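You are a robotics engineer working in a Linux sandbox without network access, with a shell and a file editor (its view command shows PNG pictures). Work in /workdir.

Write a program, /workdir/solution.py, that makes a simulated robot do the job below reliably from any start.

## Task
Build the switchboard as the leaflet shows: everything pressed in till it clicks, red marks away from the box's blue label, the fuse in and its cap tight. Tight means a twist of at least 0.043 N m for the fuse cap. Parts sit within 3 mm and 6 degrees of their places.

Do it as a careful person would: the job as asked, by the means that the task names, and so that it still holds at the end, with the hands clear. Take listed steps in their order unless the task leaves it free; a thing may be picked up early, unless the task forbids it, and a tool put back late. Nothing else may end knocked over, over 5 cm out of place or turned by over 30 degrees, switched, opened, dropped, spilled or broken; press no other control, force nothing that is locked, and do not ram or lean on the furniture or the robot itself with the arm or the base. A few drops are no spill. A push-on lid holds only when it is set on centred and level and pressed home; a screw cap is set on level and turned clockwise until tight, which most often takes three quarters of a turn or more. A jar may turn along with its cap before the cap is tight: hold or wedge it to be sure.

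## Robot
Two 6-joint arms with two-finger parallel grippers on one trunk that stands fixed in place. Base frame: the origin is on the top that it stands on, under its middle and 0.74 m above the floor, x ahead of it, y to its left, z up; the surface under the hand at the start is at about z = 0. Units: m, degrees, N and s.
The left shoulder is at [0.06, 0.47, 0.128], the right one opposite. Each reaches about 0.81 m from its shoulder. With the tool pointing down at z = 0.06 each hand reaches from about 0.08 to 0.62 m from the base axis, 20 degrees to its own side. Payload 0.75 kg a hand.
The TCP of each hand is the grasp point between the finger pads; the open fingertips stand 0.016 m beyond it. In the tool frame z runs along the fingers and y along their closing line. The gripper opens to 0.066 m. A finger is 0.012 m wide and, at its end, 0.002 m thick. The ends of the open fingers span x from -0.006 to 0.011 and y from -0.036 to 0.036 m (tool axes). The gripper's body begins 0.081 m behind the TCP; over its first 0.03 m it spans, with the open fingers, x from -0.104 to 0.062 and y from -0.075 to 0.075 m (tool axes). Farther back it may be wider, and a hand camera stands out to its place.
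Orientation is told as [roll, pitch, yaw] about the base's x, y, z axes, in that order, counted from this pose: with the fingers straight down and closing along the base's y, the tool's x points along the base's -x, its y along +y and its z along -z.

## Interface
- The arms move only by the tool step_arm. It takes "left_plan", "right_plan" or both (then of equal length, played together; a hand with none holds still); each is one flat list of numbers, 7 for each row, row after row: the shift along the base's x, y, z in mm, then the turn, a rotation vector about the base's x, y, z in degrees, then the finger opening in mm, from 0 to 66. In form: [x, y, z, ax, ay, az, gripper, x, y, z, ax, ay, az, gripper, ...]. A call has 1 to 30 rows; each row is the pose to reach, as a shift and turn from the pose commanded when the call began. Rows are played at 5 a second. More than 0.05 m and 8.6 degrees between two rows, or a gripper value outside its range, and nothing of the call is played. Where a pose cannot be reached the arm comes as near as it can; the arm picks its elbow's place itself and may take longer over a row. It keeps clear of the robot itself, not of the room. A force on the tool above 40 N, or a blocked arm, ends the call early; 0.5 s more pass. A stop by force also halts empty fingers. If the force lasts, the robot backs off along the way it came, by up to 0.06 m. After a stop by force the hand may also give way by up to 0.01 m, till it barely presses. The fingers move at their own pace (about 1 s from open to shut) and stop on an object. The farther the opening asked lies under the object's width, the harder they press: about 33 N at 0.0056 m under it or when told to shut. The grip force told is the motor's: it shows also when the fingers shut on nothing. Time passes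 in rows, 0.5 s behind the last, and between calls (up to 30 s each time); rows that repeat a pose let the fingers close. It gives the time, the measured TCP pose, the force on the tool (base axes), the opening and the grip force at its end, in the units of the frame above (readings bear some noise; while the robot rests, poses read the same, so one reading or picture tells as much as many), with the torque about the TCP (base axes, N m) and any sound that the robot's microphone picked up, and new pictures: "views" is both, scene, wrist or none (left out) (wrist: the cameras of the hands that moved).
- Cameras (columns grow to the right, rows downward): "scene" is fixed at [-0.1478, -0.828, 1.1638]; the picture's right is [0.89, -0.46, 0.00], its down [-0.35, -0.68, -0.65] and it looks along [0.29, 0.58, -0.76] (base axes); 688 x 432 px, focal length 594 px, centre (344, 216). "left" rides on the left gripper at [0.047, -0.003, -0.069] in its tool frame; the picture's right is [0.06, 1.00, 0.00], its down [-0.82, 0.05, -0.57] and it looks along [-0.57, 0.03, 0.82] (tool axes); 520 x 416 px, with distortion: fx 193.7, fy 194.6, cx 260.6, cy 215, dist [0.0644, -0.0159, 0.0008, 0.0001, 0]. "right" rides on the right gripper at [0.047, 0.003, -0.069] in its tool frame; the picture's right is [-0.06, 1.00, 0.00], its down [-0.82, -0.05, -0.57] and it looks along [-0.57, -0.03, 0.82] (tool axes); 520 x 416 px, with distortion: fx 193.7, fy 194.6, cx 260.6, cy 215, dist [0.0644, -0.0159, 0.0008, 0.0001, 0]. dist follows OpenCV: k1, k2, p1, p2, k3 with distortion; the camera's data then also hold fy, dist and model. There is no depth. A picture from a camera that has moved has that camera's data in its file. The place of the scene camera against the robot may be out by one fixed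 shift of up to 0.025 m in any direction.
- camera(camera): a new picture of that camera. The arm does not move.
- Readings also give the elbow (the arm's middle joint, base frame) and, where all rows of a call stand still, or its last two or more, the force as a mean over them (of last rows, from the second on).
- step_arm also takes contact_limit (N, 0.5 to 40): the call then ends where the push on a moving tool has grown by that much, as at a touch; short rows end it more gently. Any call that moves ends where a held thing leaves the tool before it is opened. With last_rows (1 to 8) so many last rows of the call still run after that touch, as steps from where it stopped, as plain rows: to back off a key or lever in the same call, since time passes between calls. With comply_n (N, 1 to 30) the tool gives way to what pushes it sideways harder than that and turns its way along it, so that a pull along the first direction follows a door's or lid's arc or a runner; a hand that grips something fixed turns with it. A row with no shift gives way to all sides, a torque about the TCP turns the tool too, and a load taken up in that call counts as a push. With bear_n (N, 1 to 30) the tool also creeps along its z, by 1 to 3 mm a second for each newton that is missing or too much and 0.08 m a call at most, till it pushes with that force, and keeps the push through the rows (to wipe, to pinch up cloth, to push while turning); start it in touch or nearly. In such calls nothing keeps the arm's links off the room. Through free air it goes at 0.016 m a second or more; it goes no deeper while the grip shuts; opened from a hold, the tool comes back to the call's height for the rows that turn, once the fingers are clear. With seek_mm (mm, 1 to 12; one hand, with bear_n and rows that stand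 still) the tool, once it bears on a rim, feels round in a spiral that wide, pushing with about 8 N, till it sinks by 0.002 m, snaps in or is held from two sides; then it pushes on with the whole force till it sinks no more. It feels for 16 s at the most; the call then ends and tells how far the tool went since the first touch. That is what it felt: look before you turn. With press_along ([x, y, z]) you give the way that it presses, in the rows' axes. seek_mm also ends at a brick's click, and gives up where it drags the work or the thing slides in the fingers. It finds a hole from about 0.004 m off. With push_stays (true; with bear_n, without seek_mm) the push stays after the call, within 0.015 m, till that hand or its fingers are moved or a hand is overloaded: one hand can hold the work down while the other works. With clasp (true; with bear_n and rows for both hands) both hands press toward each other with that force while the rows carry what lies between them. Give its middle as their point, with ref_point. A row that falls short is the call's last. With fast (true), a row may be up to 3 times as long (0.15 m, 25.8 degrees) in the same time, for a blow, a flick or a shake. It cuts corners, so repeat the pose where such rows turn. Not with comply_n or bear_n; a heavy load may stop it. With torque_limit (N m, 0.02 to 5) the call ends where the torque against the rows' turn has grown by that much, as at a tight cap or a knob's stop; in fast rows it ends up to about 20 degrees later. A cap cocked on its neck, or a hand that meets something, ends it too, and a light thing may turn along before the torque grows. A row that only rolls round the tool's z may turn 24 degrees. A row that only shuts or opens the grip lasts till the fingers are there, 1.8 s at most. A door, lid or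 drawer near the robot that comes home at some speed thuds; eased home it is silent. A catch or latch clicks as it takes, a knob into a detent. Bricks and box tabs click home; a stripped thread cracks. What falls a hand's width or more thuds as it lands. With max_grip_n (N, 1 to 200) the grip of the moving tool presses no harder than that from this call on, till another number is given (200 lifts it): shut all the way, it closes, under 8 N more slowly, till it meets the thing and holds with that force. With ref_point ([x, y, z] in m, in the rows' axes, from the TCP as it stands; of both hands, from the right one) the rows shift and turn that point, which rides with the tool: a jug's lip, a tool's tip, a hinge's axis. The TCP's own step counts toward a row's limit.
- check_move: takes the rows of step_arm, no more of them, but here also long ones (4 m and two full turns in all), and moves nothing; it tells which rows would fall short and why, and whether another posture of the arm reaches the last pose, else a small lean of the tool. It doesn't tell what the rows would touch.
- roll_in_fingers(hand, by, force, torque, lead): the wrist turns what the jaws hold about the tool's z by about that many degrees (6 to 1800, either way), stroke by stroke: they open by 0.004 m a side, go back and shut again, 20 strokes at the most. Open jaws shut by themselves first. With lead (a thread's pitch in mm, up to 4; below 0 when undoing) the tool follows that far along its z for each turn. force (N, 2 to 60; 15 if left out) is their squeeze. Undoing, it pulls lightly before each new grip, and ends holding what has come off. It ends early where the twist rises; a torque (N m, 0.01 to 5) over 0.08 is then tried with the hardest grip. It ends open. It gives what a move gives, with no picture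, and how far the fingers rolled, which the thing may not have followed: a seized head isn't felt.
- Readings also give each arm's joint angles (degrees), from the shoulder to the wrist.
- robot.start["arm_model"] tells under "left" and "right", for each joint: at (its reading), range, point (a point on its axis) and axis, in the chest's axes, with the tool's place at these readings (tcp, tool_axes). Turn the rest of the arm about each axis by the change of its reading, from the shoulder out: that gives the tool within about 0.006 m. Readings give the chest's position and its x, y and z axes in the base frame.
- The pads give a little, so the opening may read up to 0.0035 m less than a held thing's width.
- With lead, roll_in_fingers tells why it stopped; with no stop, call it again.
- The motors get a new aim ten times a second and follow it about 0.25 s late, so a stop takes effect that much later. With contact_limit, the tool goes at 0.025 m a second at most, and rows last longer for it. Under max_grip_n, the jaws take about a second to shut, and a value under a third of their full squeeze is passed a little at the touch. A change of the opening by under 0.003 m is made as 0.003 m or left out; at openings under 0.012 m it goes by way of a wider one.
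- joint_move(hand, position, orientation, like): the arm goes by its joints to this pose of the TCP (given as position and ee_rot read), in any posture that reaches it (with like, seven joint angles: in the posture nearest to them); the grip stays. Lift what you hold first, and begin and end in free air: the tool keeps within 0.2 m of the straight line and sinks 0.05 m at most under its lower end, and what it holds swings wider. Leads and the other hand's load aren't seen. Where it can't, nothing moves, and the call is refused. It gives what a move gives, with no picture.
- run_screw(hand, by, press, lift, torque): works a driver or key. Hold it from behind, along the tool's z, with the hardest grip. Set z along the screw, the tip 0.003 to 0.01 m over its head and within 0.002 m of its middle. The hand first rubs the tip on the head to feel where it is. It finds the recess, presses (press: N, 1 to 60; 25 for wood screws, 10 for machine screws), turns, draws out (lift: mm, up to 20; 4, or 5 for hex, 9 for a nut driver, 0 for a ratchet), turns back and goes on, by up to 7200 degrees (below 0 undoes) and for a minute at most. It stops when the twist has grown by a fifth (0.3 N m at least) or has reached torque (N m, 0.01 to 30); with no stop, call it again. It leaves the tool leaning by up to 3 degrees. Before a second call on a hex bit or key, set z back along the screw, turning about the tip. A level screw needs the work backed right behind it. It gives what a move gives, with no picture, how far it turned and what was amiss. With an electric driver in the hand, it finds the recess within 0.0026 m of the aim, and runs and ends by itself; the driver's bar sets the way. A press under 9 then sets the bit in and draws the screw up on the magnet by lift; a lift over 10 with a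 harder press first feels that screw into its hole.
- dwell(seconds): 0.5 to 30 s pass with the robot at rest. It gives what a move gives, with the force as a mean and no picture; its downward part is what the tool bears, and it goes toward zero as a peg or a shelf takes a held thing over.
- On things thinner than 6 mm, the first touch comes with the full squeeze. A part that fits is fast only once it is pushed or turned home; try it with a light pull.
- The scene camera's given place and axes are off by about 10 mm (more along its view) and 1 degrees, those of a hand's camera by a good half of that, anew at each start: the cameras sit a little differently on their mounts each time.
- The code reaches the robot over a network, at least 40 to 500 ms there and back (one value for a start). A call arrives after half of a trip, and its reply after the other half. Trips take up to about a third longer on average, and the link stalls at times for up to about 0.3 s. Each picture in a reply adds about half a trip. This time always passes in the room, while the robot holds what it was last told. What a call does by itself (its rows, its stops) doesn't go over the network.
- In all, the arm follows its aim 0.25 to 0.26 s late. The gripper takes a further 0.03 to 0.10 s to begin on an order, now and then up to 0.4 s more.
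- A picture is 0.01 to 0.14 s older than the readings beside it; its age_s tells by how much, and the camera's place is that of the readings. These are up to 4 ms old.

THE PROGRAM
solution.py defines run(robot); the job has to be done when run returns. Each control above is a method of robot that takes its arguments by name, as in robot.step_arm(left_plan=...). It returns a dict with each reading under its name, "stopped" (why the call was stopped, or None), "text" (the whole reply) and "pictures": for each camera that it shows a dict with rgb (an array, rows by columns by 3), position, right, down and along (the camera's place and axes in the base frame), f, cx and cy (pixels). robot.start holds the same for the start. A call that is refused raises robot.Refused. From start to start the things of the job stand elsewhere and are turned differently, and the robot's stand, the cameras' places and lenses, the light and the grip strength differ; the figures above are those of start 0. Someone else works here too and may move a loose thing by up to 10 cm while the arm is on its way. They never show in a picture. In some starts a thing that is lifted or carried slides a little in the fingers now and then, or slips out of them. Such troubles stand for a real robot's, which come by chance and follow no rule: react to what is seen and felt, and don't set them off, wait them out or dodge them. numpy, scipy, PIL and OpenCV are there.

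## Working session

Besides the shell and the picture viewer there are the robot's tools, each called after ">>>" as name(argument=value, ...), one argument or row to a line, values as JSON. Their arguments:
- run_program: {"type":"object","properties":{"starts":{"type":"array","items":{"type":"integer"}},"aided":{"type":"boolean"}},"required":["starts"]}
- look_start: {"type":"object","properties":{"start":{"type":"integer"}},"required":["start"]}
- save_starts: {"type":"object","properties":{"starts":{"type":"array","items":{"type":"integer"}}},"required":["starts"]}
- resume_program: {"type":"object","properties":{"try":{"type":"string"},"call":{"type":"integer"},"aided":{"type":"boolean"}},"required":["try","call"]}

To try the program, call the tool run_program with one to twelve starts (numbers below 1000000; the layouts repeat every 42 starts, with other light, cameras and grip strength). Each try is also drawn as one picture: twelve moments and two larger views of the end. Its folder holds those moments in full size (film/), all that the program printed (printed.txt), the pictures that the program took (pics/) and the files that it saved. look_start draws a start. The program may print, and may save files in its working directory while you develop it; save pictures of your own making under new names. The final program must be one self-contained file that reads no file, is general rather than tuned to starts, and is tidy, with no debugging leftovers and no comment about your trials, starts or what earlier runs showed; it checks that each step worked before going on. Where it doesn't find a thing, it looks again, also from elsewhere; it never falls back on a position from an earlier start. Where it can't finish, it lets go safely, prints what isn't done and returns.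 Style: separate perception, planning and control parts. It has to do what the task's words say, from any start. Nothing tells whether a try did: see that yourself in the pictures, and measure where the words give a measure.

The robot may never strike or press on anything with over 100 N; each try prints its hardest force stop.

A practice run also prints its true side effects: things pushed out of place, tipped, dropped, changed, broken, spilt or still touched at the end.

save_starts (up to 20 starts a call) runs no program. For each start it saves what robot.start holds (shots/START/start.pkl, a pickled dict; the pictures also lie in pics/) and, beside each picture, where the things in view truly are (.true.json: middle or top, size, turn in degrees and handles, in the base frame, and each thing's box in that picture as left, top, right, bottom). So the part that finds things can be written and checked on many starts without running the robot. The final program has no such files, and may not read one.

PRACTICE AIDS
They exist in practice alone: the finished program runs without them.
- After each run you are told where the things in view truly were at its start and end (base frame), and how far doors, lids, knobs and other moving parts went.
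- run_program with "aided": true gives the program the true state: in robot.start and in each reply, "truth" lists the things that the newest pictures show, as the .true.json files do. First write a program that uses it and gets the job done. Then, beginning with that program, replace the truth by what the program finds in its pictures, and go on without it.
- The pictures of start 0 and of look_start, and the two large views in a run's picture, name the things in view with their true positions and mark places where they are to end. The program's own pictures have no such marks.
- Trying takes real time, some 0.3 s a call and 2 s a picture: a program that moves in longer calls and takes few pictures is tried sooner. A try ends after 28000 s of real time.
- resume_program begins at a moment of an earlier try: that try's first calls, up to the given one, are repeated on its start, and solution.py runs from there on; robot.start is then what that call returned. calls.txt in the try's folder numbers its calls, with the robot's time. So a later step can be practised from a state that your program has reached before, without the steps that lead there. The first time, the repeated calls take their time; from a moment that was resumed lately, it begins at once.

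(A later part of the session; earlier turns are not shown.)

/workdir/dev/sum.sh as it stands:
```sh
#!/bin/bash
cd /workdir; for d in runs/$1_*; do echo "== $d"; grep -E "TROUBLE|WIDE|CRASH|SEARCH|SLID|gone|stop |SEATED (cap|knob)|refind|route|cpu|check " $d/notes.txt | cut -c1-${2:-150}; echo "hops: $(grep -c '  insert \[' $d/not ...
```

>>> run_program(
  starts=[370,371,372,373,374,375,376,377,378,379,380,381],
)

```text
start 370: the program ran to its end; ended at 1798 s after 1025 calls; force stops 0; side effects: none; picture: runs/057_start370/film.png
truly, at the start (base frame, m): switchboard box middle [0.301, -0.056, 0.02], turned -90.0 degrees; cartridge fuse middle [0.281, -0.232, 0.021], turned -66.0 degrees; switch module middle [0.155, -0.138, 0.011], turned -73.0 degrees; socket module middle [0.439, -0.154, 0.016], turned -27.0 degrees; switch module middle [0.361, 0.308, 0.011], turned -5.0 degrees; socket module middle [0.378, -0.447, 0.016], turned -144.0 degrees; fuse holder module middle [0.218, 0.175, 0.011], turned 128.0 degrees; pilot light module middle [0.261, 0.092, 0.01], turned 120.0 degrees; switch module middle [0.115, 0.211, 0.011], turned 16.0 degrees; bell push module middle [0.447, 0.005, 0.01], turned 76.0 degrees; fan regulator module middle [0.188, -0.341, 0.021], turned -170.0 degrees; regulator knob middle [0.12, -0.334, 0.008], turned -162.0 degrees; fuse cap middle [0.13, -0.07, 0.009], turned -102.0 degrees; cover frame middle [0.392, 0.176, 0.004], turned 57.0 degrees; cover frame middle [0.399, -0.285, 0.004], turned -113.0 degrees; fuse block middle [0.281, -0.232, 0.008], turned -66.0 degrees
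truly, at the end (base frame, m): switchboard box middle [0.299, -0.061, 0.02], turned -94.0 degrees; switch module middle [0.337, -0.075, 0.036], turned -94.0 degrees; socket module middle [0.34, -0.042, 0.034], turned -95.0 degrees; switch module middle [0.342, -0.008, 0.035], turned -94.0 degrees; socket module middle [0.335, -0.109, 0.034], turned -94.0 degrees; fuse holder module middle [0.264, -0.002, 0.036], turned 85.0 degrees; pilot light module middle [0.263, -0.024, 0.034], turned -94.0 degrees; switch module middle [0.261, -0.047, 0.036], turned -95.0 degrees; bell push module middle [0.259, -0.069, 0.035], turned -95.0 degrees; fan regulator module middle [0.257, -0.103, 0.039], turned -95.0 degrees; regulator knob middle [0.257, -0.103, 0.058], turned -94.0 degrees; fuse cap middle [0.264, -0.002, 0.058], turned 35.0 degrees; cover frame middle [0.261, -0.058, 0.044], turned 85.0 degrees; cover frame middle [0.338, -0.064, 0.044], turned -94.0 degrees; long lamp stem middle [0.21, 0.55, 0.04], turned -90.0 degrees; lamp oil bowl middle [0.33, 0.465, 0.012], turned -90.0 degrees

start 371: the program ran to its end; ended at 1892 s after 944 calls; force stops 0; side effects: none; picture: runs/057_start371/film.png
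truly, at the start (base frame, m): switchboard box middle [0.435, -0.138, 0.02], turned -16.0 degrees; cartridge fuse middle [0.448, -0.403, 0.021], turned -102.0 degrees; switch module middle [0.271, -0.212, 0.011], turned -70.0 degrees; socket module middle [0.271, -0.362, 0.016], turned 102.0 degrees; switch module middle [0.389, 0.092, 0.011], turned 175.0 degrees; socket module middle [0.498, -0.32, 0.016], turned -120.0 degrees; fuse holder module middle [0.303, 0.074, 0.011], turned 119.0 degrees; pilot light module middle [0.386, 0.185, 0.01], turned -18.0 degrees; switch module middle [0.506, 0.068, 0.011], turned -84.0 degrees; bell push module middle [0.288, 0.278, 0.01], turned -34.0 degrees; fan regulator module middle [0.252, -0.028, 0.021], turned -24.0 degrees; regulator knob middle [0.18, 0.027, 0.008], turned -59.0 degrees; fuse cap middle [0.122, -0.163, 0.009], turned -38.0 degrees; cover frame middle [0.531, 0.217, 0.004], turned -104.0 degrees; cover frame middle [0.278, -0.483, 0.004], turned 163.0 degrees; fuse block middle [0.448, -0.403, 0.008], turned -102.0 degrees
truly, at the end (base frame, m): switchboard box middle [0.436, -0.14, 0.02], turned -20.0 degrees; switch module middle [0.46, -0.108, 0.036], turned -20.0 degrees; socket module middle [0.428, -0.096, 0.034], turned -20.0 degrees; switch module middle [0.412, -0.173, 0.036], turned -21.0 degrees; socket module middle [0.492, -0.119, 0.034], turned -20.0 degrees; fuse holder module middle [0.37, -0.158, 0.036], turned -20.0 degrees; pilot light module middle [0.391, -0.165, 0.035], turned -20.0 degrees; switch module middle [0.397, -0.085, 0.037], turned -20.0 degrees; bell push module middle [0.433, -0.181, 0.035], turned -20.0 degrees; fan regulator module middle [0.465, -0.193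, 0.039], turned -20.0 degrees; regulator knob middle [0.465, -0.193, 0.058], turned -21.0 degrees; fuse cap middle [0.37, -0.158, 0.058], turned 81.0 degrees; cover frame middle [0.422, -0.177, 0.044], turned 160.0 degrees; cover frame middle [0.45, -0.104, 0.044], turned 160.0 degrees; long lamp stem middle [0.26, 0.5, 0.04], turned -90.0 degrees; wide lamp collar middle [0.26, 0.42, 0.006], turned -90.0 degrees

start 372: the program ran to its end; ended at 1747 s after 1060 calls; force stops 0; side effects: none; picture: runs/057_start372/film.png
truly, at the start (base frame, m): switchboard box middle [0.365, -0.165, 0.02], turned 91.0 degrees; cartridge fuse middle [0.349, -0.405, 0.021], turned -83.0 degrees; switch module middle [0.465, 0.044, 0.011], turned 74.0 degrees; socket module middle [0.147, -0.118, 0.016], turned -124.0 degrees; switch module middle [0.226, -0.185, 0.011], turned 146.0 degrees; socket module middle [0.392, -0.014, 0.016], turned 174.0 degrees; fuse holder module middle [0.247, 0.126, 0.011], turned -115.0 degrees; pilot light module middle [0.319, 0.193, 0.01], turned 42.0 degrees; switch module middle [0.354, 0.291, 0.011], turned -81.0 degrees; bell push module middle [0.236, 0.009, 0.01], turned -44.0 degrees; fan regulator module middle [0.289, -0.474, 0.021], turned -92.0 degrees; regulator knob middle [0.268, -0.291, 0.008], turned 4.0 degrees; fuse cap middle [0.455, -0.044, 0.009], turned -81.0 degrees; cover frame middle [0.508, 0.221, 0.004], turned -155.0 degrees; cover frame middle [0.415, -0.314, 0.004], turned 177.0 degrees; fuse block middle [0.349, -0.405, 0.008], turned -83.0 degrees
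truly, at the end (base frame, m): switchboard box middle [0.365, -0.166, 0.02], turned 91.0 degrees; switch module middle [0.404, -0.177, 0.035], turned 91.0 degrees; socket module middle [0.326, -0.189, 0.034], turned 91.0 degrees; switch module middle [0.327, -0.223, 0.035], turned 91.0 degrees; socket module middle [0.325, -0.122, 0.034], turned 91.0 degrees; fuse holder module middle [0.404, -0.222, 0.036], turned 91.0 degrees; pilot light module middle [0.404, -0.2, 0.034], turned 91.0 degrees; switch module middle [0.326, -0.156, 0.035], turned 91.0 degrees; bell push module middle [0.403, -0.155, 0.035], turned 91.0 degrees; fan regulator module middle [0.403, -0.121, 0.039], turned 91.0 degrees; regulator knob middle [0.403, -0.121, 0.058], turned 91.0 degrees; fuse cap middle [0.404, -0.222, 0.058], turned -138.0 degrees; cover frame middle [0.404, -0.166, 0.044], turned -89.0 degrees; cover frame middle [0.326, -0.167, 0.044], turned -89.0 degrees; long lamp stem middle [0.26, 0.5, 0.04], turned -90.0 degrees; wide lamp collar middle [0.26, 0.42, 0.006], turned -90.0 degrees

start 373: the program ran to its end; ended at 1998 s after 1195 calls; force stops 0; side effects: none; picture: runs/057_start373/film.png
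truly, at the start (base frame, m): switchboard box middle [0.363, 0.073, 0.02], turned 40.0 degrees; cartridge fuse middle [0.307, -0.229, 0.021], turned -87.0 degrees; switch module middle [0.348, 0.408, 0.011], turned 125.0 degrees; socket module middle [0.256, -0.109, 0.016], turned 35.0 degrees; switch module middle [0.054, 0.279, 0.011], turned -166.0 degrees; socket module middle [0.178, -0.163, 0.016], turned -79.0 degrees; fuse holder module middle [0.108, 0.079, 0.011], turned -4.0 degrees; pilot light module middle [0.145, 0.303, 0.01], turned -103.0 degrees; switch module middle [0.158, 0.171, 0.011], turned -112.0 degrees; bell push module middle [0.246, 0.26, 0.01], turned 74.0 degrees; fan regulator module middle [0.217, -0.301, 0.021], turned 148.0 degrees; regulator knob middle [0.447, -0.25, 0.008], turned 1.0 degrees; fuse cap middle [0.396, -0.345, 0.009], turned 109.0 degrees; cover frame middle [0.505, 0.357, 0.004], turned -152.0 degrees; cover frame middle [0.387, -0.14, 0.004], turned -94.0 degrees; fuse block middle [0.307, -0.229, 0.008], turned -87.0 degrees
truly, at the end (base frame, m): switchboard box middle [0.32, 0.146, 0.02], turned 40.0 degrees; switch module middle [0.337, 0.109, 0.035], turned 40.0 degrees; socket module middle [0.278, 0.161, 0.034], turned 40.0 degrees; switch module middle [0.303, 0.183, 0.036], turned 40.0 degrees; socket module middle [0.329, 0.205, 0.034], turned 40.0 degrees; fuse holder module middle [0.302, 0.08, 0.036], turned -140.0 degrees; pilot light module middle [0.319, 0.095, 0.034], turned 40.0 degrees; switch module middle [0.252, 0.14, 0.035], turned 40.0 degrees; bell push module middle [0.354, 0.124, 0.035], turned 40.0 degrees; fan regulator module middle [0.38, 0.145, 0.039], turned 40.0 degrees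; regulator knob middle [0.38, 0.145, 0.058], turned 41.0 degrees; fuse cap middle [0.302, 0.08, 0.058], turned 61.0 degrees; cover frame middle [0.345, 0.116, 0.044], turned -140.0 degrees; cover frame middle [0.295, 0.176, 0.044], turned 40.0 degrees; lamp oil bowl middle [0.33, 0.565, 0.012], turned -90.0 degrees; wide lamp collar middle [0.21, 0.57, 0.006], turned -90.0 degrees

start 374: the program ran to its end; ended at 1878 s after 984 calls; force stops 0; side effects: none; picture: runs/057_start374/film.png
truly, at the start (base frame, m): switchboard box middle [0.44, -0.001, 0.02], turned -111.0 degrees; cartridge fuse middle [0.418, -0.351, 0.021], turned -100.0 degrees; switch module middle [0.275, 0.23, 0.011], turned -86.0 degrees; socket module middle [0.566, -0.295, 0.016], turned -130.0 degrees; switch module middle [0.269, -0.002, 0.011], turned -59.0 degrees; socket module middle [0.156, 0.086, 0.016], turned 8.0 degrees; fuse holder module middle [0.103, 0.194, 0.011], turned 13.0 degrees; pilot light module middle [0.284, 0.14, 0.01], turned -89.0 degrees; switch module middle [0.277, 0.314, 0.011], turned -124.0 degrees; bell push module middle [0.487, 0.161, 0.01], turned -44.0 degrees; fan regulator module middle [0.291, -0.099, 0.021], turned 20.0 degrees; regulator knob middle [0.347, 0.161, 0.008], turned -128.0 degrees; fuse cap middle [0.278, -0.344, 0.009], turned -47.0 degrees; cover frame middle [0.446, 0.286, 0.004], turned -28.0 degrees; cover frame middle [0.406, -0.264, 0.004], turned 3.0 degrees; fuse block middle [0.418, -0.351, 0.008], turned -100.0 degrees
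truly, at the end (base frame, m): switchboard box middle [0.439, -0.003, 0.02], turned -111.0 degrees; switch module middle [0.472, -0.027, 0.036], turned -111.0 degrees; socket module middle [0.46, -0.059, 0.034], turned -111.0 degrees; switch module middle [0.496, 0.036, 0.036], turned -111.0 degrees; socket module middle [0.484, 0.004, 0.034], turned -111.0 degrees; fuse holder module middle [0.423, 0.063, 0.036], turned -111.0 degrees; pilot light module middle [0.414, 0.043, 0.034], turned 69.0 degrees; switch module middle [0.407, 0.021, 0.036], turned -111.0 degrees; bell push module middle [0.399, 0.0, 0.035], turned -111.0 degrees; fan regulator module middle [0.387, -0.031, 0.039], turned -111.0 degrees; regulator knob middle [0.387, -0.031, 0.058], turned -110.0 degrees; fuse cap middle [0.423, 0.063, 0.058], turned -50.0 degrees; cover frame middle [0.403, 0.011, 0.044], turned 69.0 degrees; cover frame middle [0.476, -0.017, 0.044], turned 69.0 degrees; wide lamp collar middle [0.26, 0.52, 0.006], turned -90.0 degrees; lamp oil bowl middle [0.38, 0.515, 0.012], turned -90.0 degrees

start 375: the program ran to its end; ended at 2032 s after 1012 calls; force stops 0; side effects: none; picture: runs/057_start375/film.png
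truly, at the start (base frame, m): switchboard box middle [0.298, -0.012, 0.02], turned -171.0 degrees; cartridge fuse middle [0.329, -0.303, 0.021], turned -81.0 degrees; switch module middle [0.368, 0.134, 0.011], turned -6.0 degrees; socket module middle [0.452, -0.031, 0.016], turned 45.0 degrees; switch module middle [0.107, 0.145, 0.011], turned 50.0 degrees; socket module middle [0.22, -0.3, 0.016], turned -6.0 degrees; fuse holder module middle [0.445, 0.174, 0.011], turned -7.0 degrees; pilot light module middle [0.273, 0.199, 0.01], turned -38.0 degrees; switch module middle [0.295, 0.291, 0.011], turned 131.0 degrees; bell push module middle [0.109, 0.058, 0.01], turned 148.0 degrees; fan regulator module middle [0.09, -0.115, 0.021], turned -59.0 degrees; regulator knob middle [0.262, -0.36, 0.008], turned 119.0 degrees; fuse cap middle [0.591, -0.247, 0.009], turned -16.0 degrees; cover frame middle [0.51, 0.319, 0.004], turned 135.0 degrees; cover frame middle [0.422, -0.273, 0.004], turned -97.0 degrees; fuse block middle [0.329, -0.303, 0.008], turned -81.0 degrees
truly, at the end (base frame, m): switchboard box middle [0.299, -0.012, 0.02], turned -172.0 degrees; switch module middle [0.361, -0.043, 0.036], turned -172.0 degrees; socket module middle [0.26, -0.057, 0.034], turned -172.0 degrees; switch module middle [0.294, -0.052, 0.035], turned -172.0 degrees; socket module middle [0.327, -0.047, 0.034], turned -172.0 degrees; fuse holder module middle [0.349, 0.035, 0.036], turned -172.0 degrees; pilot light module middle [0.327, 0.032, 0.034], turned 8.0 degrees; switch module middle [0.305, 0.028, 0.036], turned -172.0 degrees; bell push module middle [0.283, 0.025, 0.036], turned -172.0 degrees; fan regulator module middle [0.249, 0.02, 0.039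], turned -172.0 degrees; regulator knob middle [0.249, 0.02, 0.058], turned -173.0 degrees; fuse cap middle [0.349, 0.035, 0.058], turned 49.0 degrees; cover frame middle [0.294, 0.027, 0.044], turned 8.0 degrees; cover frame middle [0.305, -0.051, 0.044], turned -172.0 degrees; wide lamp collar middle [0.26, 0.52, 0.006], turned -90.0 degrees; long lamp stem middle [0.26, 0.6, 0.04], turned -90.0 degrees

start 376: the program ran to its end; ended at 1859 s after 1107 calls; force stops 0; side effects: none; picture: runs/057_start376/film.png
truly, at the start (base frame, m): switchboard box middle [0.266, 0.144, 0.02], turned -89.0 degrees; switch module middle [0.226, 0.282, 0.011], turned 164.0 degrees; socket module middle [0.174, 0.004, 0.016], turned -162.0 degrees; switch module middle [0.1, 0.243, 0.011], turned -81.0 degrees; socket module middle [0.115, -0.246, 0.016], turned -92.0 degrees; fuse holder module middle [0.099, -0.097, 0.011], turned -26.0 degrees; pilot light module middle [0.123, 0.169, 0.01], turned -161.0 degrees; switch module middle [0.069, 0.346, 0.011], turned 90.0 degrees; bell push module middle [0.4, 0.04, 0.01], turned 10.0 degrees; fan regulator module middle [0.191, -0.222, 0.021], turned -172.0 degrees; regulator knob middle [0.321, -0.32, 0.008], turned 42.0 degrees; fuse cap middle [0.135, 0.067, 0.009], turned -67.0 degrees; cover frame middle [0.45, 0.35, 0.004], turned -95.0 degrees; cover frame middle [0.34, -0.225, 0.004], turned -2.0 degrees; switchboard leaflet middle [0.565, 0.011, 0.133], turned -90.0 degrees; fuse block middle [0.204, -0.31, 0.008], turned -65.0 degrees
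truly, at the end (base frame, m): switchboard box middle [0.259, 0.146, 0.02], turned -96.0 degrees; switch module middle [0.296, 0.131, 0.035], turned -96.0 degrees; socket module middle [0.3, 0.165, 0.034], turned -96.0 degrees; switch module middle [0.303, 0.199, 0.035], turned -96.0 degrees; socket module middle [0.293, 0.098, 0.034], turned -95.0 degrees; fuse holder module middle [0.225, 0.206, 0.036], turned -96.0 degrees; pilot light module middle [0.223, 0.184, 0.034], turned -95.0 degrees; switch module middle [0.221, 0.161, 0.035], turned -96.0 degrees; bell push module middle [0.219, 0.139, 0.035], turned -96.0 degrees; fan regulator module middle [0.215, 0.105, 0.039], turned -96.0 degrees; regulator knob middle [0.215, 0.105, 0.058], turned -95.0 degrees; fuse cap middle [0.225, 0.206, 0.058], turned -101.0 degrees; cover frame middle [0.22, 0.15, 0.044], turned 85.0 degrees; cover frame middle [0.297, 0.143, 0.044], turned 85.0 degrees; lamp oil bowl middle [0.28, 0.565, 0.012], turned -90.0 degrees; fuse block middle [0.204, -0.31, 0.008], turned -65.0 degrees

start 377: the program ran to its end; ended at 1806 s after 1025 calls; force stops 0; side effects: none; picture: runs/057_start377/film.png
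truly, at the start (base frame, m): switchboard box middle [0.317, 0.033, 0.02], turned -90.0 degrees; cartridge fuse middle [0.363, -0.297, 0.021], turned -82.0 degrees; switch module middle [0.315, 0.23, 0.011], turned 87.0 degrees; socket module middle [0.241, -0.158, 0.016], turned -82.0 degrees; switch module middle [0.47, 0.116, 0.011], turned 40.0 degrees; socket module middle [0.197, -0.231, 0.016], turned 170.0 degrees; fuse holder module middle [0.159, 0.12, 0.011], turned -114.0 degrees; pilot light module middle [0.464, 0.023, 0.01], turned 144.0 degrees; switch module middle [0.544, 0.362, 0.011], turned -169.0 degrees; bell push module middle [0.055, 0.083, 0.01], turned -81.0 degrees; fan regulator module middle [0.092, -0.197, 0.021], turned -87.0 degrees; regulator knob middle [0.278, -0.308, 0.008], turned 29.0 degrees; fuse cap middle [0.167, 0.005, 0.009], turned -126.0 degrees; cover frame middle [0.428, 0.236, 0.004], turned -49.0 degrees; cover frame middle [0.332, -0.164, 0.004], turned 101.0 degrees; fuse block middle [0.363, -0.297, 0.008], turned -82.0 degrees
truly, at the end (base frame, m): switchboard box middle [0.318, 0.033, 0.02], turned -90.0 degrees; switch module middle [0.356, 0.022, 0.036], turned -90.0 degrees; socket module middle [0.357, 0.056, 0.034], turned -90.0 degrees; switch module middle [0.356, 0.089, 0.037], turned -90.0 degrees; socket module middle [0.356, -0.012, 0.034], turned -90.0 degrees; fuse holder module middle [0.278, 0.09, 0.036], turned -90.0 degrees; pilot light module middle [0.278, 0.067, 0.034], turned 90.0 degrees; switch module middle [0.279, 0.045, 0.036], turned -90.0 degrees; bell push module middle [0.278, 0.022, 0.035], turned -90.0 degrees; fan regulator module middle [0.278, -0.012, 0.039], turned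 -90.0 degrees; regulator knob middle [0.278, -0.012, 0.058], turned -91.0 degrees; fuse cap middle [0.278, 0.09, 0.058], turned 52.0 degrees; cover frame middle [0.279, 0.033, 0.044], turned 90.0 degrees; cover frame middle [0.357, 0.033, 0.044], turned 90.0 degrees; lamp oil bowl middle [0.33, 0.565, 0.012], turned -90.0 degrees; fuse block middle [0.363, -0.297, 0.008], turned -82.0 degrees

start 378: the program ran to its end; ended at 1722 s after 994 calls; force stops 0; side effects: none; picture: runs/057_start378/film.png
truly, at the start (base frame, m): switchboard box middle [0.332, -0.04, 0.02], turned 91.0 degrees; cartridge fuse middle [0.336, -0.243, 0.021], turned -86.0 degrees; switch module middle [0.234, 0.292, 0.011], turned -82.0 degrees; socket module middle [0.449, -0.19, 0.016], turned -87.0 degrees; switch module middle [0.141, 0.076, 0.011], turned -34.0 degrees; socket module middle [0.168, -0.017, 0.016], turned -107.0 degrees; fuse holder module middle [0.147, 0.343, 0.011], turned 65.0 degrees; pilot light module middle [0.493, 0.145, 0.01], turned -33.0 degrees; switch module middle [0.238, 0.19, 0.011], turned 123.0 degrees; bell push module middle [0.369, 0.161, 0.01], turned 103.0 degrees; fan regulator module middle [0.215, -0.235, 0.021], turned -55.0 degrees; regulator knob middle [0.456, 0.021, 0.008], turned -1.0 degrees; fuse cap middle [0.33, -0.402, 0.009], turned -46.0 degrees; cover frame middle [0.518, 0.33, 0.004], turned 50.0 degrees; cover frame middle [0.522, -0.355, 0.004], turned 63.0 degrees; fuse block middle [0.336, -0.243, 0.008], turned -86.0 degrees
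truly, at the end (base frame, m): switchboard box middle [0.333, -0.04, 0.02], turned 91.0 degrees; switch module middle [0.373, -0.051, 0.036], turned 91.0 degrees; socket module middle [0.293, 0.004, 0.034], turned 91.0 degrees; switch module middle [0.294, -0.03, 0.035], turned 92.0 degrees; socket module middle [0.295, -0.064, 0.034], turned 91.0 degrees; fuse holder module middle [0.373, -0.096, 0.036], turned -89.0 degrees; pilot light module middle [0.373, -0.073, 0.034], turned -89.0 degrees; switch module middle [0.295, -0.098, 0.035], turned 91.0 degrees; bell push module middle [0.372, -0.028, 0.035], turned 91.0 degrees; fan regulator module middle [0.371, 0.006, 0.039], turned 91.0 degrees; regulator knob middle [0.371, 0.006, 0.058], turned 91.0 degrees; fuse cap middle [0.373, -0.096, 0.058], turned -115.0 degrees; cover frame middle [0.294, -0.041, 0.044], turned 91.0 degrees; cover frame middle [0.372, -0.039, 0.044], turned -89.0 degrees; wide lamp collar middle [0.26, 0.52, 0.006], turned -90.0 degrees; long lamp stem middle [0.26, 0.6, 0.04], turned -90.0 degrees

start 379: the program ran to its end; ended at 1942 s after 1145 calls; force stops 0; side effects: none; picture: runs/057_start379/film.png
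truly, at the start (base frame, m): switchboard box middle [0.249, 0.006, 0.02], turned -87.0 degrees; switch module middle [0.106, 0.133, 0.011], turned 75.0 degrees; socket module middle [0.07, -0.23, 0.016], turned 53.0 degrees; switch module middle [0.321, 0.308, 0.011], turned 31.0 degrees; socket module middle [0.231, -0.252, 0.016], turned -7.0 degrees; fuse holder module middle [0.48, 0.174, 0.011], turned -134.0 degrees; pilot light module middle [0.191, 0.152, 0.01], turned 4.0 degrees; switch module middle [0.141, 0.344, 0.011], turned 41.0 degrees; bell push module middle [0.476, 0.269, 0.01], turned 89.0 degrees; fan regulator module middle [0.32, -0.256, 0.021], turned 178.0 degrees; regulator knob middle [0.397, -0.141, 0.008], turned -115.0 degrees; fuse cap middle [0.191, -0.331, 0.009], turned -83.0 degrees; cover frame middle [0.403, 0.003, 0.004], turned 78.0 degrees; cover frame middle [0.507, -0.13, 0.004], turned 95.0 degrees; fuse block middle [0.393, -0.326, 0.008], turned -97.0 degrees; switchboard leaflet middle [0.669, 0.005, 0.133], turned -90.0 degrees
truly, at the end (base frame, m): switchboard box middle [0.241, 0.005, 0.02], turned -93.0 degrees; cartridge fuse middle [0.205, 0.064, 0.046], turned 115.0 degrees; switch module middle [0.279, -0.009, 0.035], turned -94.0 degrees; socket module middle [0.277, -0.042, 0.034], turned -93.0 degrees; switch module middle [0.283, 0.059, 0.035], turned -94.0 degrees; socket module middle [0.281, 0.025, 0.034], turned -94.0 degrees; fuse holder module middle [0.205, 0.063, 0.036], turned 87.0 degrees; pilot light module middle [0.203, 0.041, 0.035], turned 87.0 degrees; switch module middle [0.202, 0.018, 0.035], turned -93.0 degrees; bell push module middle [0.201, -0.004, 0.035], turned -94.0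 degrees; fan regulator module middle [0.199, -0.038, 0.039], turned -93.0 degrees; regulator knob middle [0.199, -0.038, 0.058], turned -94.0 degrees; fuse cap middle [0.205, 0.063, 0.059], turned -151.0 degrees; cover frame middle [0.28, 0.002, 0.044], turned 87.0 degrees; cover frame middle [0.202, 0.007, 0.044], turned -93.0 degrees; wide lamp collar middle [0.26, 0.52, 0.006], turned -90.0 degrees

start 380: the program ran to its end; ended at 1685 s after 953 calls; force stops 0; side effects: none; picture: runs/057_start380/film.png
truly, at the start (base frame, m): switchboard box middle [0.209, -0.096, 0.02], turned 153.0 degrees; cartridge fuse middle [0.358, -0.396, 0.021], turned -94.0 degrees; switch module middle [0.373, 0.321, 0.011], turned -94.0 degrees; socket module middle [0.41, -0.172, 0.016], turned -176.0 degrees; switch module middle [0.227, 0.059, 0.011], turned -58.0 degrees; socket module middle [0.363, -0.52, 0.016], turned -131.0 degrees; fuse holder module middle [0.337, 0.225, 0.011], turned 96.0 degrees; pilot light module middle [0.082, 0.063, 0.01], turned -140.0 degrees; switch module middle [0.358, 0.086, 0.011], turned 108.0 degrees; bell push module middle [0.263, 0.283, 0.01], turned 148.0 degrees; fan regulator module middle [0.23, -0.277, 0.021], turned -155.0 degrees; regulator knob middle [0.477, -0.046, 0.008], turned -88.0 degrees; fuse cap middle [0.376, -0.112, 0.009], turned 25.0 degrees; cover frame middle [0.497, 0.171, 0.004], turned 0.0 degrees; cover frame middle [0.457, -0.311, 0.004], turned 99.0 degrees; lamp oil bowl middle [0.38, 0.415, 0.012], turned -90.0 degrees
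truly, at the end (base frame, m): switchboard box middle [0.208, -0.089, 0.02], turned 147.0 degrees; switch module middle [0.177, -0.116, 0.035], turned 147.0 degrees; socket module middle [0.205, -0.134, 0.034], turned 147.0 degrees; switch module middle [0.238, -0.062, 0.035], turned 147.0 degrees; socket module middle [0.149, -0.097, 0.034], turned 147.0 degrees; pilot light module middle [0.257, -0.075, 0.034], turned -33.0 degrees; switch module middle [0.234, -0.152, 0.036], turned 147.0 degrees; bell push module middle [0.219, -0.05, 0.035], turned 147.0 degrees; fan regulator module middle [0.191, -0.032, 0.039], turned 147.0 degrees; regulator knob middle [0.191, -0.032, 0.058], turned 147.0 degrees; cover frame middle [0.186, -0.122, 0.044], turned -33.0 degrees; cover frame middle [0.229, -0.056, 0.044], turned 147.0 degrees; long lamp stem middle [0.26, 0.5, 0.04], turned -90.0 degrees; wide lamp collar middle [0.26, 0.42, 0.006], turned -90.0 degrees; lamp finial middle [0.4, 0.525, 0.024], turned -90.0 degrees; lamp oil bowl middle [0.38, 0.415, 0.012], turned -90.0 degrees

start 381: the program ran to its end; ended at 2281 s after 1081 calls; force stops 0; side effects: none; picture: runs/057_start381/film.png
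truly, at the start (base frame, m): switchboard box middle [0.35, -0.095, 0.02], turned -90.0 degrees; cartridge fuse middle [0.413, -0.342, 0.021], turned -109.0 degrees; switch module middle [0.563, 0.198, 0.011], turned -147.0 degrees; socket module middle [0.218, -0.518, 0.016], turned -134.0 degrees; switch module middle [0.403, 0.178, 0.011], turned 56.0 degrees; socket module middle [0.273, -0.4, 0.016], turned 172.0 degrees; fuse holder module middle [0.294, 0.107, 0.011], turned 68.0 degrees; pilot light module middle [0.43, 0.047, 0.01], turned -126.0 degrees; switch module middle [0.196, 0.129, 0.011], turned 169.0 degrees; bell push module middle [0.486, -0.025, 0.01], turned -149.0 degrees; fan regulator module middle [0.069, -0.297, 0.021], turned 3.0 degrees; regulator knob middle [0.202, -0.139, 0.008], turned -175.0 degrees; fuse cap middle [0.536, -0.409, 0.009], turned 8.0 degrees; cover frame middle [0.173, 0.296, 0.004], turned -55.0 degrees; cover frame middle [0.29, -0.247, 0.004], turned 15.0 degrees; fuse block middle [0.413, -0.342, 0.008], turned -109.0 degrees
truly, at the end (base frame, m): switchboard box middle [0.35, -0.094, 0.02], turned -91.0 degrees; switch module middle [0.311, -0.081, 0.036], turned -91.0 degrees; socket module middle [0.388, -0.139, 0.034], turned -91.0 degrees; switch module middle [0.39, -0.038, 0.036], turned -91.0 degrees; socket module middle [0.389, -0.072, 0.034], turned -91.0 degrees; fuse holder module middle [0.312, -0.036, 0.036], turned -91.0 degrees; pilot light module middle [0.311, -0.059, 0.034], turned -91.0 degrees; switch module middle [0.388, -0.106, 0.036], turned -91.0 degrees; bell push module middle [0.31, -0.104, 0.035], turned -91.0 degrees; fan regulator module middle [0.31, -0.138, 0.039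], turned -91.0 degrees; regulator knob middle [0.31, -0.138, 0.058], turned -92.0 degrees; fuse cap middle [0.312, -0.037, 0.058], turned -39.0 degrees; cover frame middle [0.311, -0.093, 0.044], turned 89.0 degrees; cover frame middle [0.389, -0.094, 0.044], turned 89.0 degrees; long lamp stem middle [0.26, 0.5, 0.04], turned -90.0 degrees; wide lamp collar middle [0.26, 0.42, 0.006], turned -90.0 degrees
```

```bash
cd /workdir; dev/sum.sh 057 | grep "==\|TROUBLE" | cut -c1-120; grep -h "plugged\|SEATED cap" runs/057_*/notes.txt | cut -c1-100; grep "mount" runs/057_*/notes.txt | awk '{print $NF}' | tr '\n' ' '
```

```text
== runs/057_start370
== runs/057_start371
[678 p161] TROUBLE the frame slipped out of the fingers
== runs/057_start372
[647 p142] TROUBLE the regulator is not where or what it seemed
== runs/057_start373
[121 p44] TROUBLE the box had moved
== runs/057_start374
== runs/057_start375
[156 p46] TROUBLE the socket is not where or what it seemed
== runs/057_start376
== runs/057_start377
[442 p109] TROUBLE the pilot light is not where or what it seemed
== runs/057_start378
[705 p151] TROUBLE the frame slipped out of the fingers
== runs/057_start379
== runs/057_start380
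== runs/057_start381
[829 p182]   plugged? 2.11 70.18
[1023 p200]   SEATED cap 728 [ 0.05 -0.1  -1.06  0.07  0.05 -0.  ]
[766 p181]   plugged? 3.30 64.84
[941 p197]   SEATED cap 728 [-0.14  0.14 -0.78  0.01 -0.17 -0.  ]
[846 p181]   plugged? 2.99 71.79
[1057 p202]   SEATED cap 728 [ 0.13 -0.07 -0.66  0.06  0.1   0.  ]
[993 p210]   plugged? 2.58 80.80
[1193 p230]   SEATED cap 728 [-0.12 -0.02 -1.04  0.03 -0.08 -0.  ]
[780 p170]   plugged? 3.60 84.79
[786 p172]   plugged? 3.56 85.18
[982 p192]   SEATED cap 728 [-0.17 -0.01 -0.61  0.08 -0.17 -0.  ]
[800 p178]   plugged? 2.32 74.21
[1009 p199]   SEATED cap 728 [ 0.04  0.08 -0.21  0.1   0.2  -0.  ]
[924 p195]   plugged? 5.25 82.07
[1105 p211]   SEATED cap 728 [-0.03  0.17 -0.71 -0.01 -0.08 -0.  ]
[821 p184]   plugged? 2.32 79.20
[826 p186]   plugged? 2.81 85.50
[1023 p206]   SEATED cap 728 [-0.04  0.11 -0.98 -0.07 -0.02  0.  ]
[829 p176]   plugged? 2.87 68.24
[991 p190]   SEATED cap 720 [-0.07 -0.05 -0.33  0.04 -0.11  0.  ]
[958 p209]   plugged? 1.23 67.17
[964 p211]   plugged? 3.60 85.34
[1142 p226]   SEATED cap 728 [-0.03  0.04 -0.24 -0.06  0.09  0.  ]
[793 p178]   plugged? 3.57 68.13
[950 p191]   SEATED cap 728 [-0.09  0.11 -0.81 -0.09 -0.07  0.  ]
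[897 p182]   plugged? 2.36 69.88
[1079 p199]   SEATED cap 728 [-0.05  0.05 -0.38 -0.08 -0.12  0.  ]
0.97 0.91 0.96 0.90 0.97 0.94 0.88 0.95 0.87 0.96 0.96 0.96 0.97 0.96 0.93 0.96 0.94 0.95 0.95 0.98 1.00 0.96 0.89 0.98 
```

View /workdir/runs/057_start380/film.png

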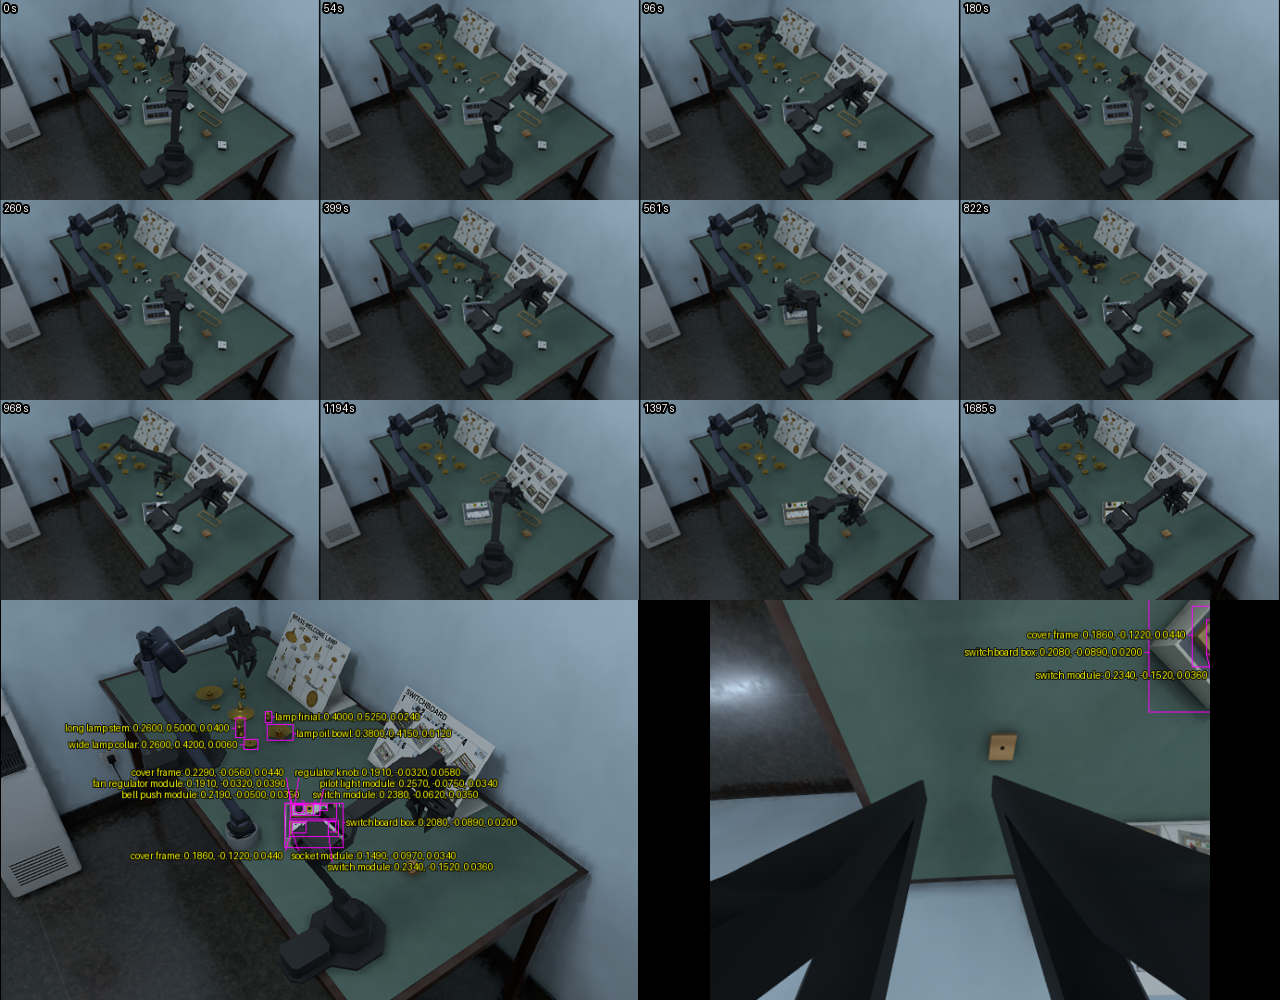

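```bash
cd /workdir && for r in 057_start371:678 057_start378:705 056_start365:740 056_start368:896; do n=${r#*:}; echo == $r; dev/n ${r%:*} $((n-22)) $((n+6)) 170 | grep -v "route\|SEARCH"; done; echo; grep -h "slipped" runs/04[2-4]_*/notes.txt runs/057_*/notes.txt | sed 's/.*TROUBLE//' | sort | uniq -c
```

```text
== 057_start371:678
[658 p155]   grip [-0.41  0.88  1.21] opening 57.40 58.60
[660 p156]   held [-0.66  0.07  1.2   0.07 -0.08  0.03]
[660 p156]   plan frame 12.20 [('l', 2, 0, 0.6), ('r', 2, 0, 2.8), ('r', 1, 0, 2.8)] 10 3
[665 p157]   set down [ 0.75  0.11  1.22  0.12 -0.25  0.06]
[667 p158]   plan frame 11.30 [('r', 0, 0, 2.5), ('r', 1, 0, 2.8)] 2 2
[671 p159]   take frame 16 True [ 0.08 -0.26  0.16  0.02 -0.04 -0.01]
[673 p160]   take frame 0 True [ 0.08 -0.31  0.17  0.14 -0.1   0.01]
[675 p160]   grip [ 1.41  0.2  -0.03] opening 57.40 58.60
[677 p161]   held [ 1.53 -0.02  0.27  0.01  0.2   0.15]
[677 p161]   plan frame 2.19 [('r', 1, 0, 2.2)] 1 1
[678 p161] stop right stopped in row 18 (right hand): the held thing left the tool; the commanded pose is now the measured one
[678 p161] TROUBLE the frame slipped out of the fingers
[681 p162]   adopt? frame True [ 279. -148.    5.] score 0.98 in 0.56 around 0.72 shown 0.75 0
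[681 p162]   plan frame 12.90 [('r', 0, 0, 4.1), ('r', 1, 0, 2.8)] 2 2
== 057_start378:705
[688 p147]    borne 5.94 [0.8 1.6 5.8]
[690 p147]    bear 10 [ 2.2  3.4 12.9] [ 0.95 -0.2  -0.08]
[691 p147]     heard heard: snap
[691 p147]    bear 15 [ 1.5  0.3 16.8] [ 0.76 -0.19 -0.76]
[695 p148]   pushed regulator True True [-0.01 -0.02  0.26  0.08 -0.03 -0.09]
[695 p148]   SEATED 8 regulator True [-0.01 -0.02  0.26  0.08 -0.03 -0.09]
[695 p148] CHECKPOINT 5 call 695
[695 p148]   plan frame 11.12 [('r', 0, 0, 2.3), ('r', 1, 0, 2.8)] 2 2
[697 p149]   take frame 16 True [ 0.21  0.19  0.07  0.01 -0.03  0.05]
[699 p150]   take frame 0 True [0.2  0.26 0.08 0.01 0.01 0.06]
[702 p150]   grip [-0.64 -0.28  0.47] opening 57.40 58.60
[704 p151]   held [-0.74 -0.03  0.61 -0.02 -0.02  0.13]
[704 p151]   plan frame 1.45 [('r', 1, 0, 1.5)] 1 1
[705 p151] stop right stopped in row 15 (right hand): the held thing left the tool; the commanded pose is now the measured one
[705 p151] TROUBLE the frame slipped out of the fingers
[707 p152]   adopt? frame True [ 444. -152.    6.] score 1.00 in 1.00 around 0.68 shown 1.00 0
[707 p152]   plan frame 12.55 [('l', 0, 0, 3.6), ('l', 1, 0, 3.0)] 2 2
== 056_start365:740
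[718 p154]    bear 20 [-0.5  0.2 19.9] [-0.31  0.14  0.84]
[719 p154]     heard heard: snap
[719 p154]    bear 24 [-0.5 -1.  25. ] [-0.41 -0.06  0.14]
[723 p155]   SEATED frame 0 frame True [ 0.05  0.01  0.3  -0.19  0.03  0.03]
[723 p155] CHECKPOINT 4 call 723
[725 p155]   plan frame 23.48 [('l', 0, 0, 3.0), ('l', 2, 0, 2.8), ('r', 2, 0, 2.8), ('r', 1, 0, 2.8)] 11 4
[730 p156]   take frame 16 True [-0.01  0.18  0.11  0.01  0.06 -0.04]
[732 p157]   take frame 0 True [ 0.09  0.19  0.09 -0.06  0.12 -0.08]
[734 p157]   grip [0.58 0.34 0.32] opening 57.50 58.60
[736 p158]   held [-0.31  0.04  0.46 -0.07  0.14 -0.02]
[738 p158]   plan frame 13.48 [('l', 2, 0, 1.9), ('r', 2, 0, 2.8), ('r', 1, 0, 2.8)] 9 3
[740 p158] stop left stopped in row 15 (left hand): the held thing left the tool; the commanded pose is now the measured one
[740 p158] TROUBLE the frame slipped out of the fingers
[742 p159]   adopt? frame True [235. -34.   5.] score 0.54 in 0.83 around 0.72 shown 0.67 0
[743 p159]   plan frame 13.78 [('r', 0, 0, 2.5), ('r', 1, 0, 2.8)] 2 2
== 056_start368:896
[874 p179]   plan frame 15.61 [('r', 2, 0, 4.0), ('r', 2, 0, 2.8), ('r', 1, 0, 2.8)] 18 3
[882 p180]   set down [-1.55 -1.46  0.35 -0.27  0.15 -0.35]
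[885 p181]   plan frame 11.59 [('r', 0, 0, 2.8), ('r', 1, 0, 2.8)] 2 2
[888 p182]   take frame 16 True [-0.06  0.05  0.02 -0.01 -0.    0.02]
[890 p183]   take frame 0 True [-0.11  0.09  0.01 -0.    0.05  0.02]
[892 p183]   grip [ 0.18 -0.46  0.65] opening 57.40 58.60
[894 p184]   held [ 0.19 -0.02  0.9  -0.07 -0.15  0.25]
[894 p184]   plan frame 1.00 [('r', 1, 0, 1.0)] 1 1
[896 p184]     heard heard: thud | stopped in row 6 (right hand): the held thing left the tool; the commanded pose is now the measured one
[896 p184] stop right heard: thud | stopped in row 6 (right hand): the held thing left the tool; the commanded pose is now the measured one
[896 p184] TROUBLE the frame slipped out of the fingers

      2  the bell push slipped out of the fingers
     13  the frame slipped out of the fingers
      1  the fuse slipped out of the fingers
      1  the pilot light slipped out of the fingers
      1  the switch slipped out of the fingers
```

```bash
cd /workdir; ls; wc -l src/*; ls runs | tail -15; cat dev/build.py
```

```text
dev
m1.png
pics
runs
shots
solution.py
src
start0
    33 src/00_head.py
   144 src/10_geometry.py
   179 src/20_parts.py
   456 src/30_vision.py
   523 src/35_world.py
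   451 src/40_planning.py
   117 src/50_control.py
   536 src/55_skills.py
   247 src/60_job.py
  2686 total
056_start367
056_start368
056_start369
057_start370
057_start371
057_start372
057_start373
057_start374
057_start375
057_start376
057_start377
057_start378
057_start379
057_start380
057_start381
import glob,sys
def source(dev=True,job=None):
    fs=sorted(glob.glob('/workdir/src/[0-9]*.py')); t='\n\n'.join(open(f).read() for f in fs)
    if not dev: return ''.join(l for l in t.splitlines(True) if not l.rstrip().endswith('#D'))
    return "import os; os.environ['OMP_NUM_THREADS']=os.environ['OPENBLAS_NUM_THREADS']='1'\n"+t+(open(job).read() if job else '')+'\n'+open('/workdir/dev/devtail.py').read()
if __name__=='__main__':
    a=sys.argv[1:]; t=source(a[:1]!=['final'],a[0] if a and a[0]!='final' else None); compile(t,'solution.py','exec'); open('/workdir/solution.py','w').write(t); print(t.count('\n'),'lines')
```

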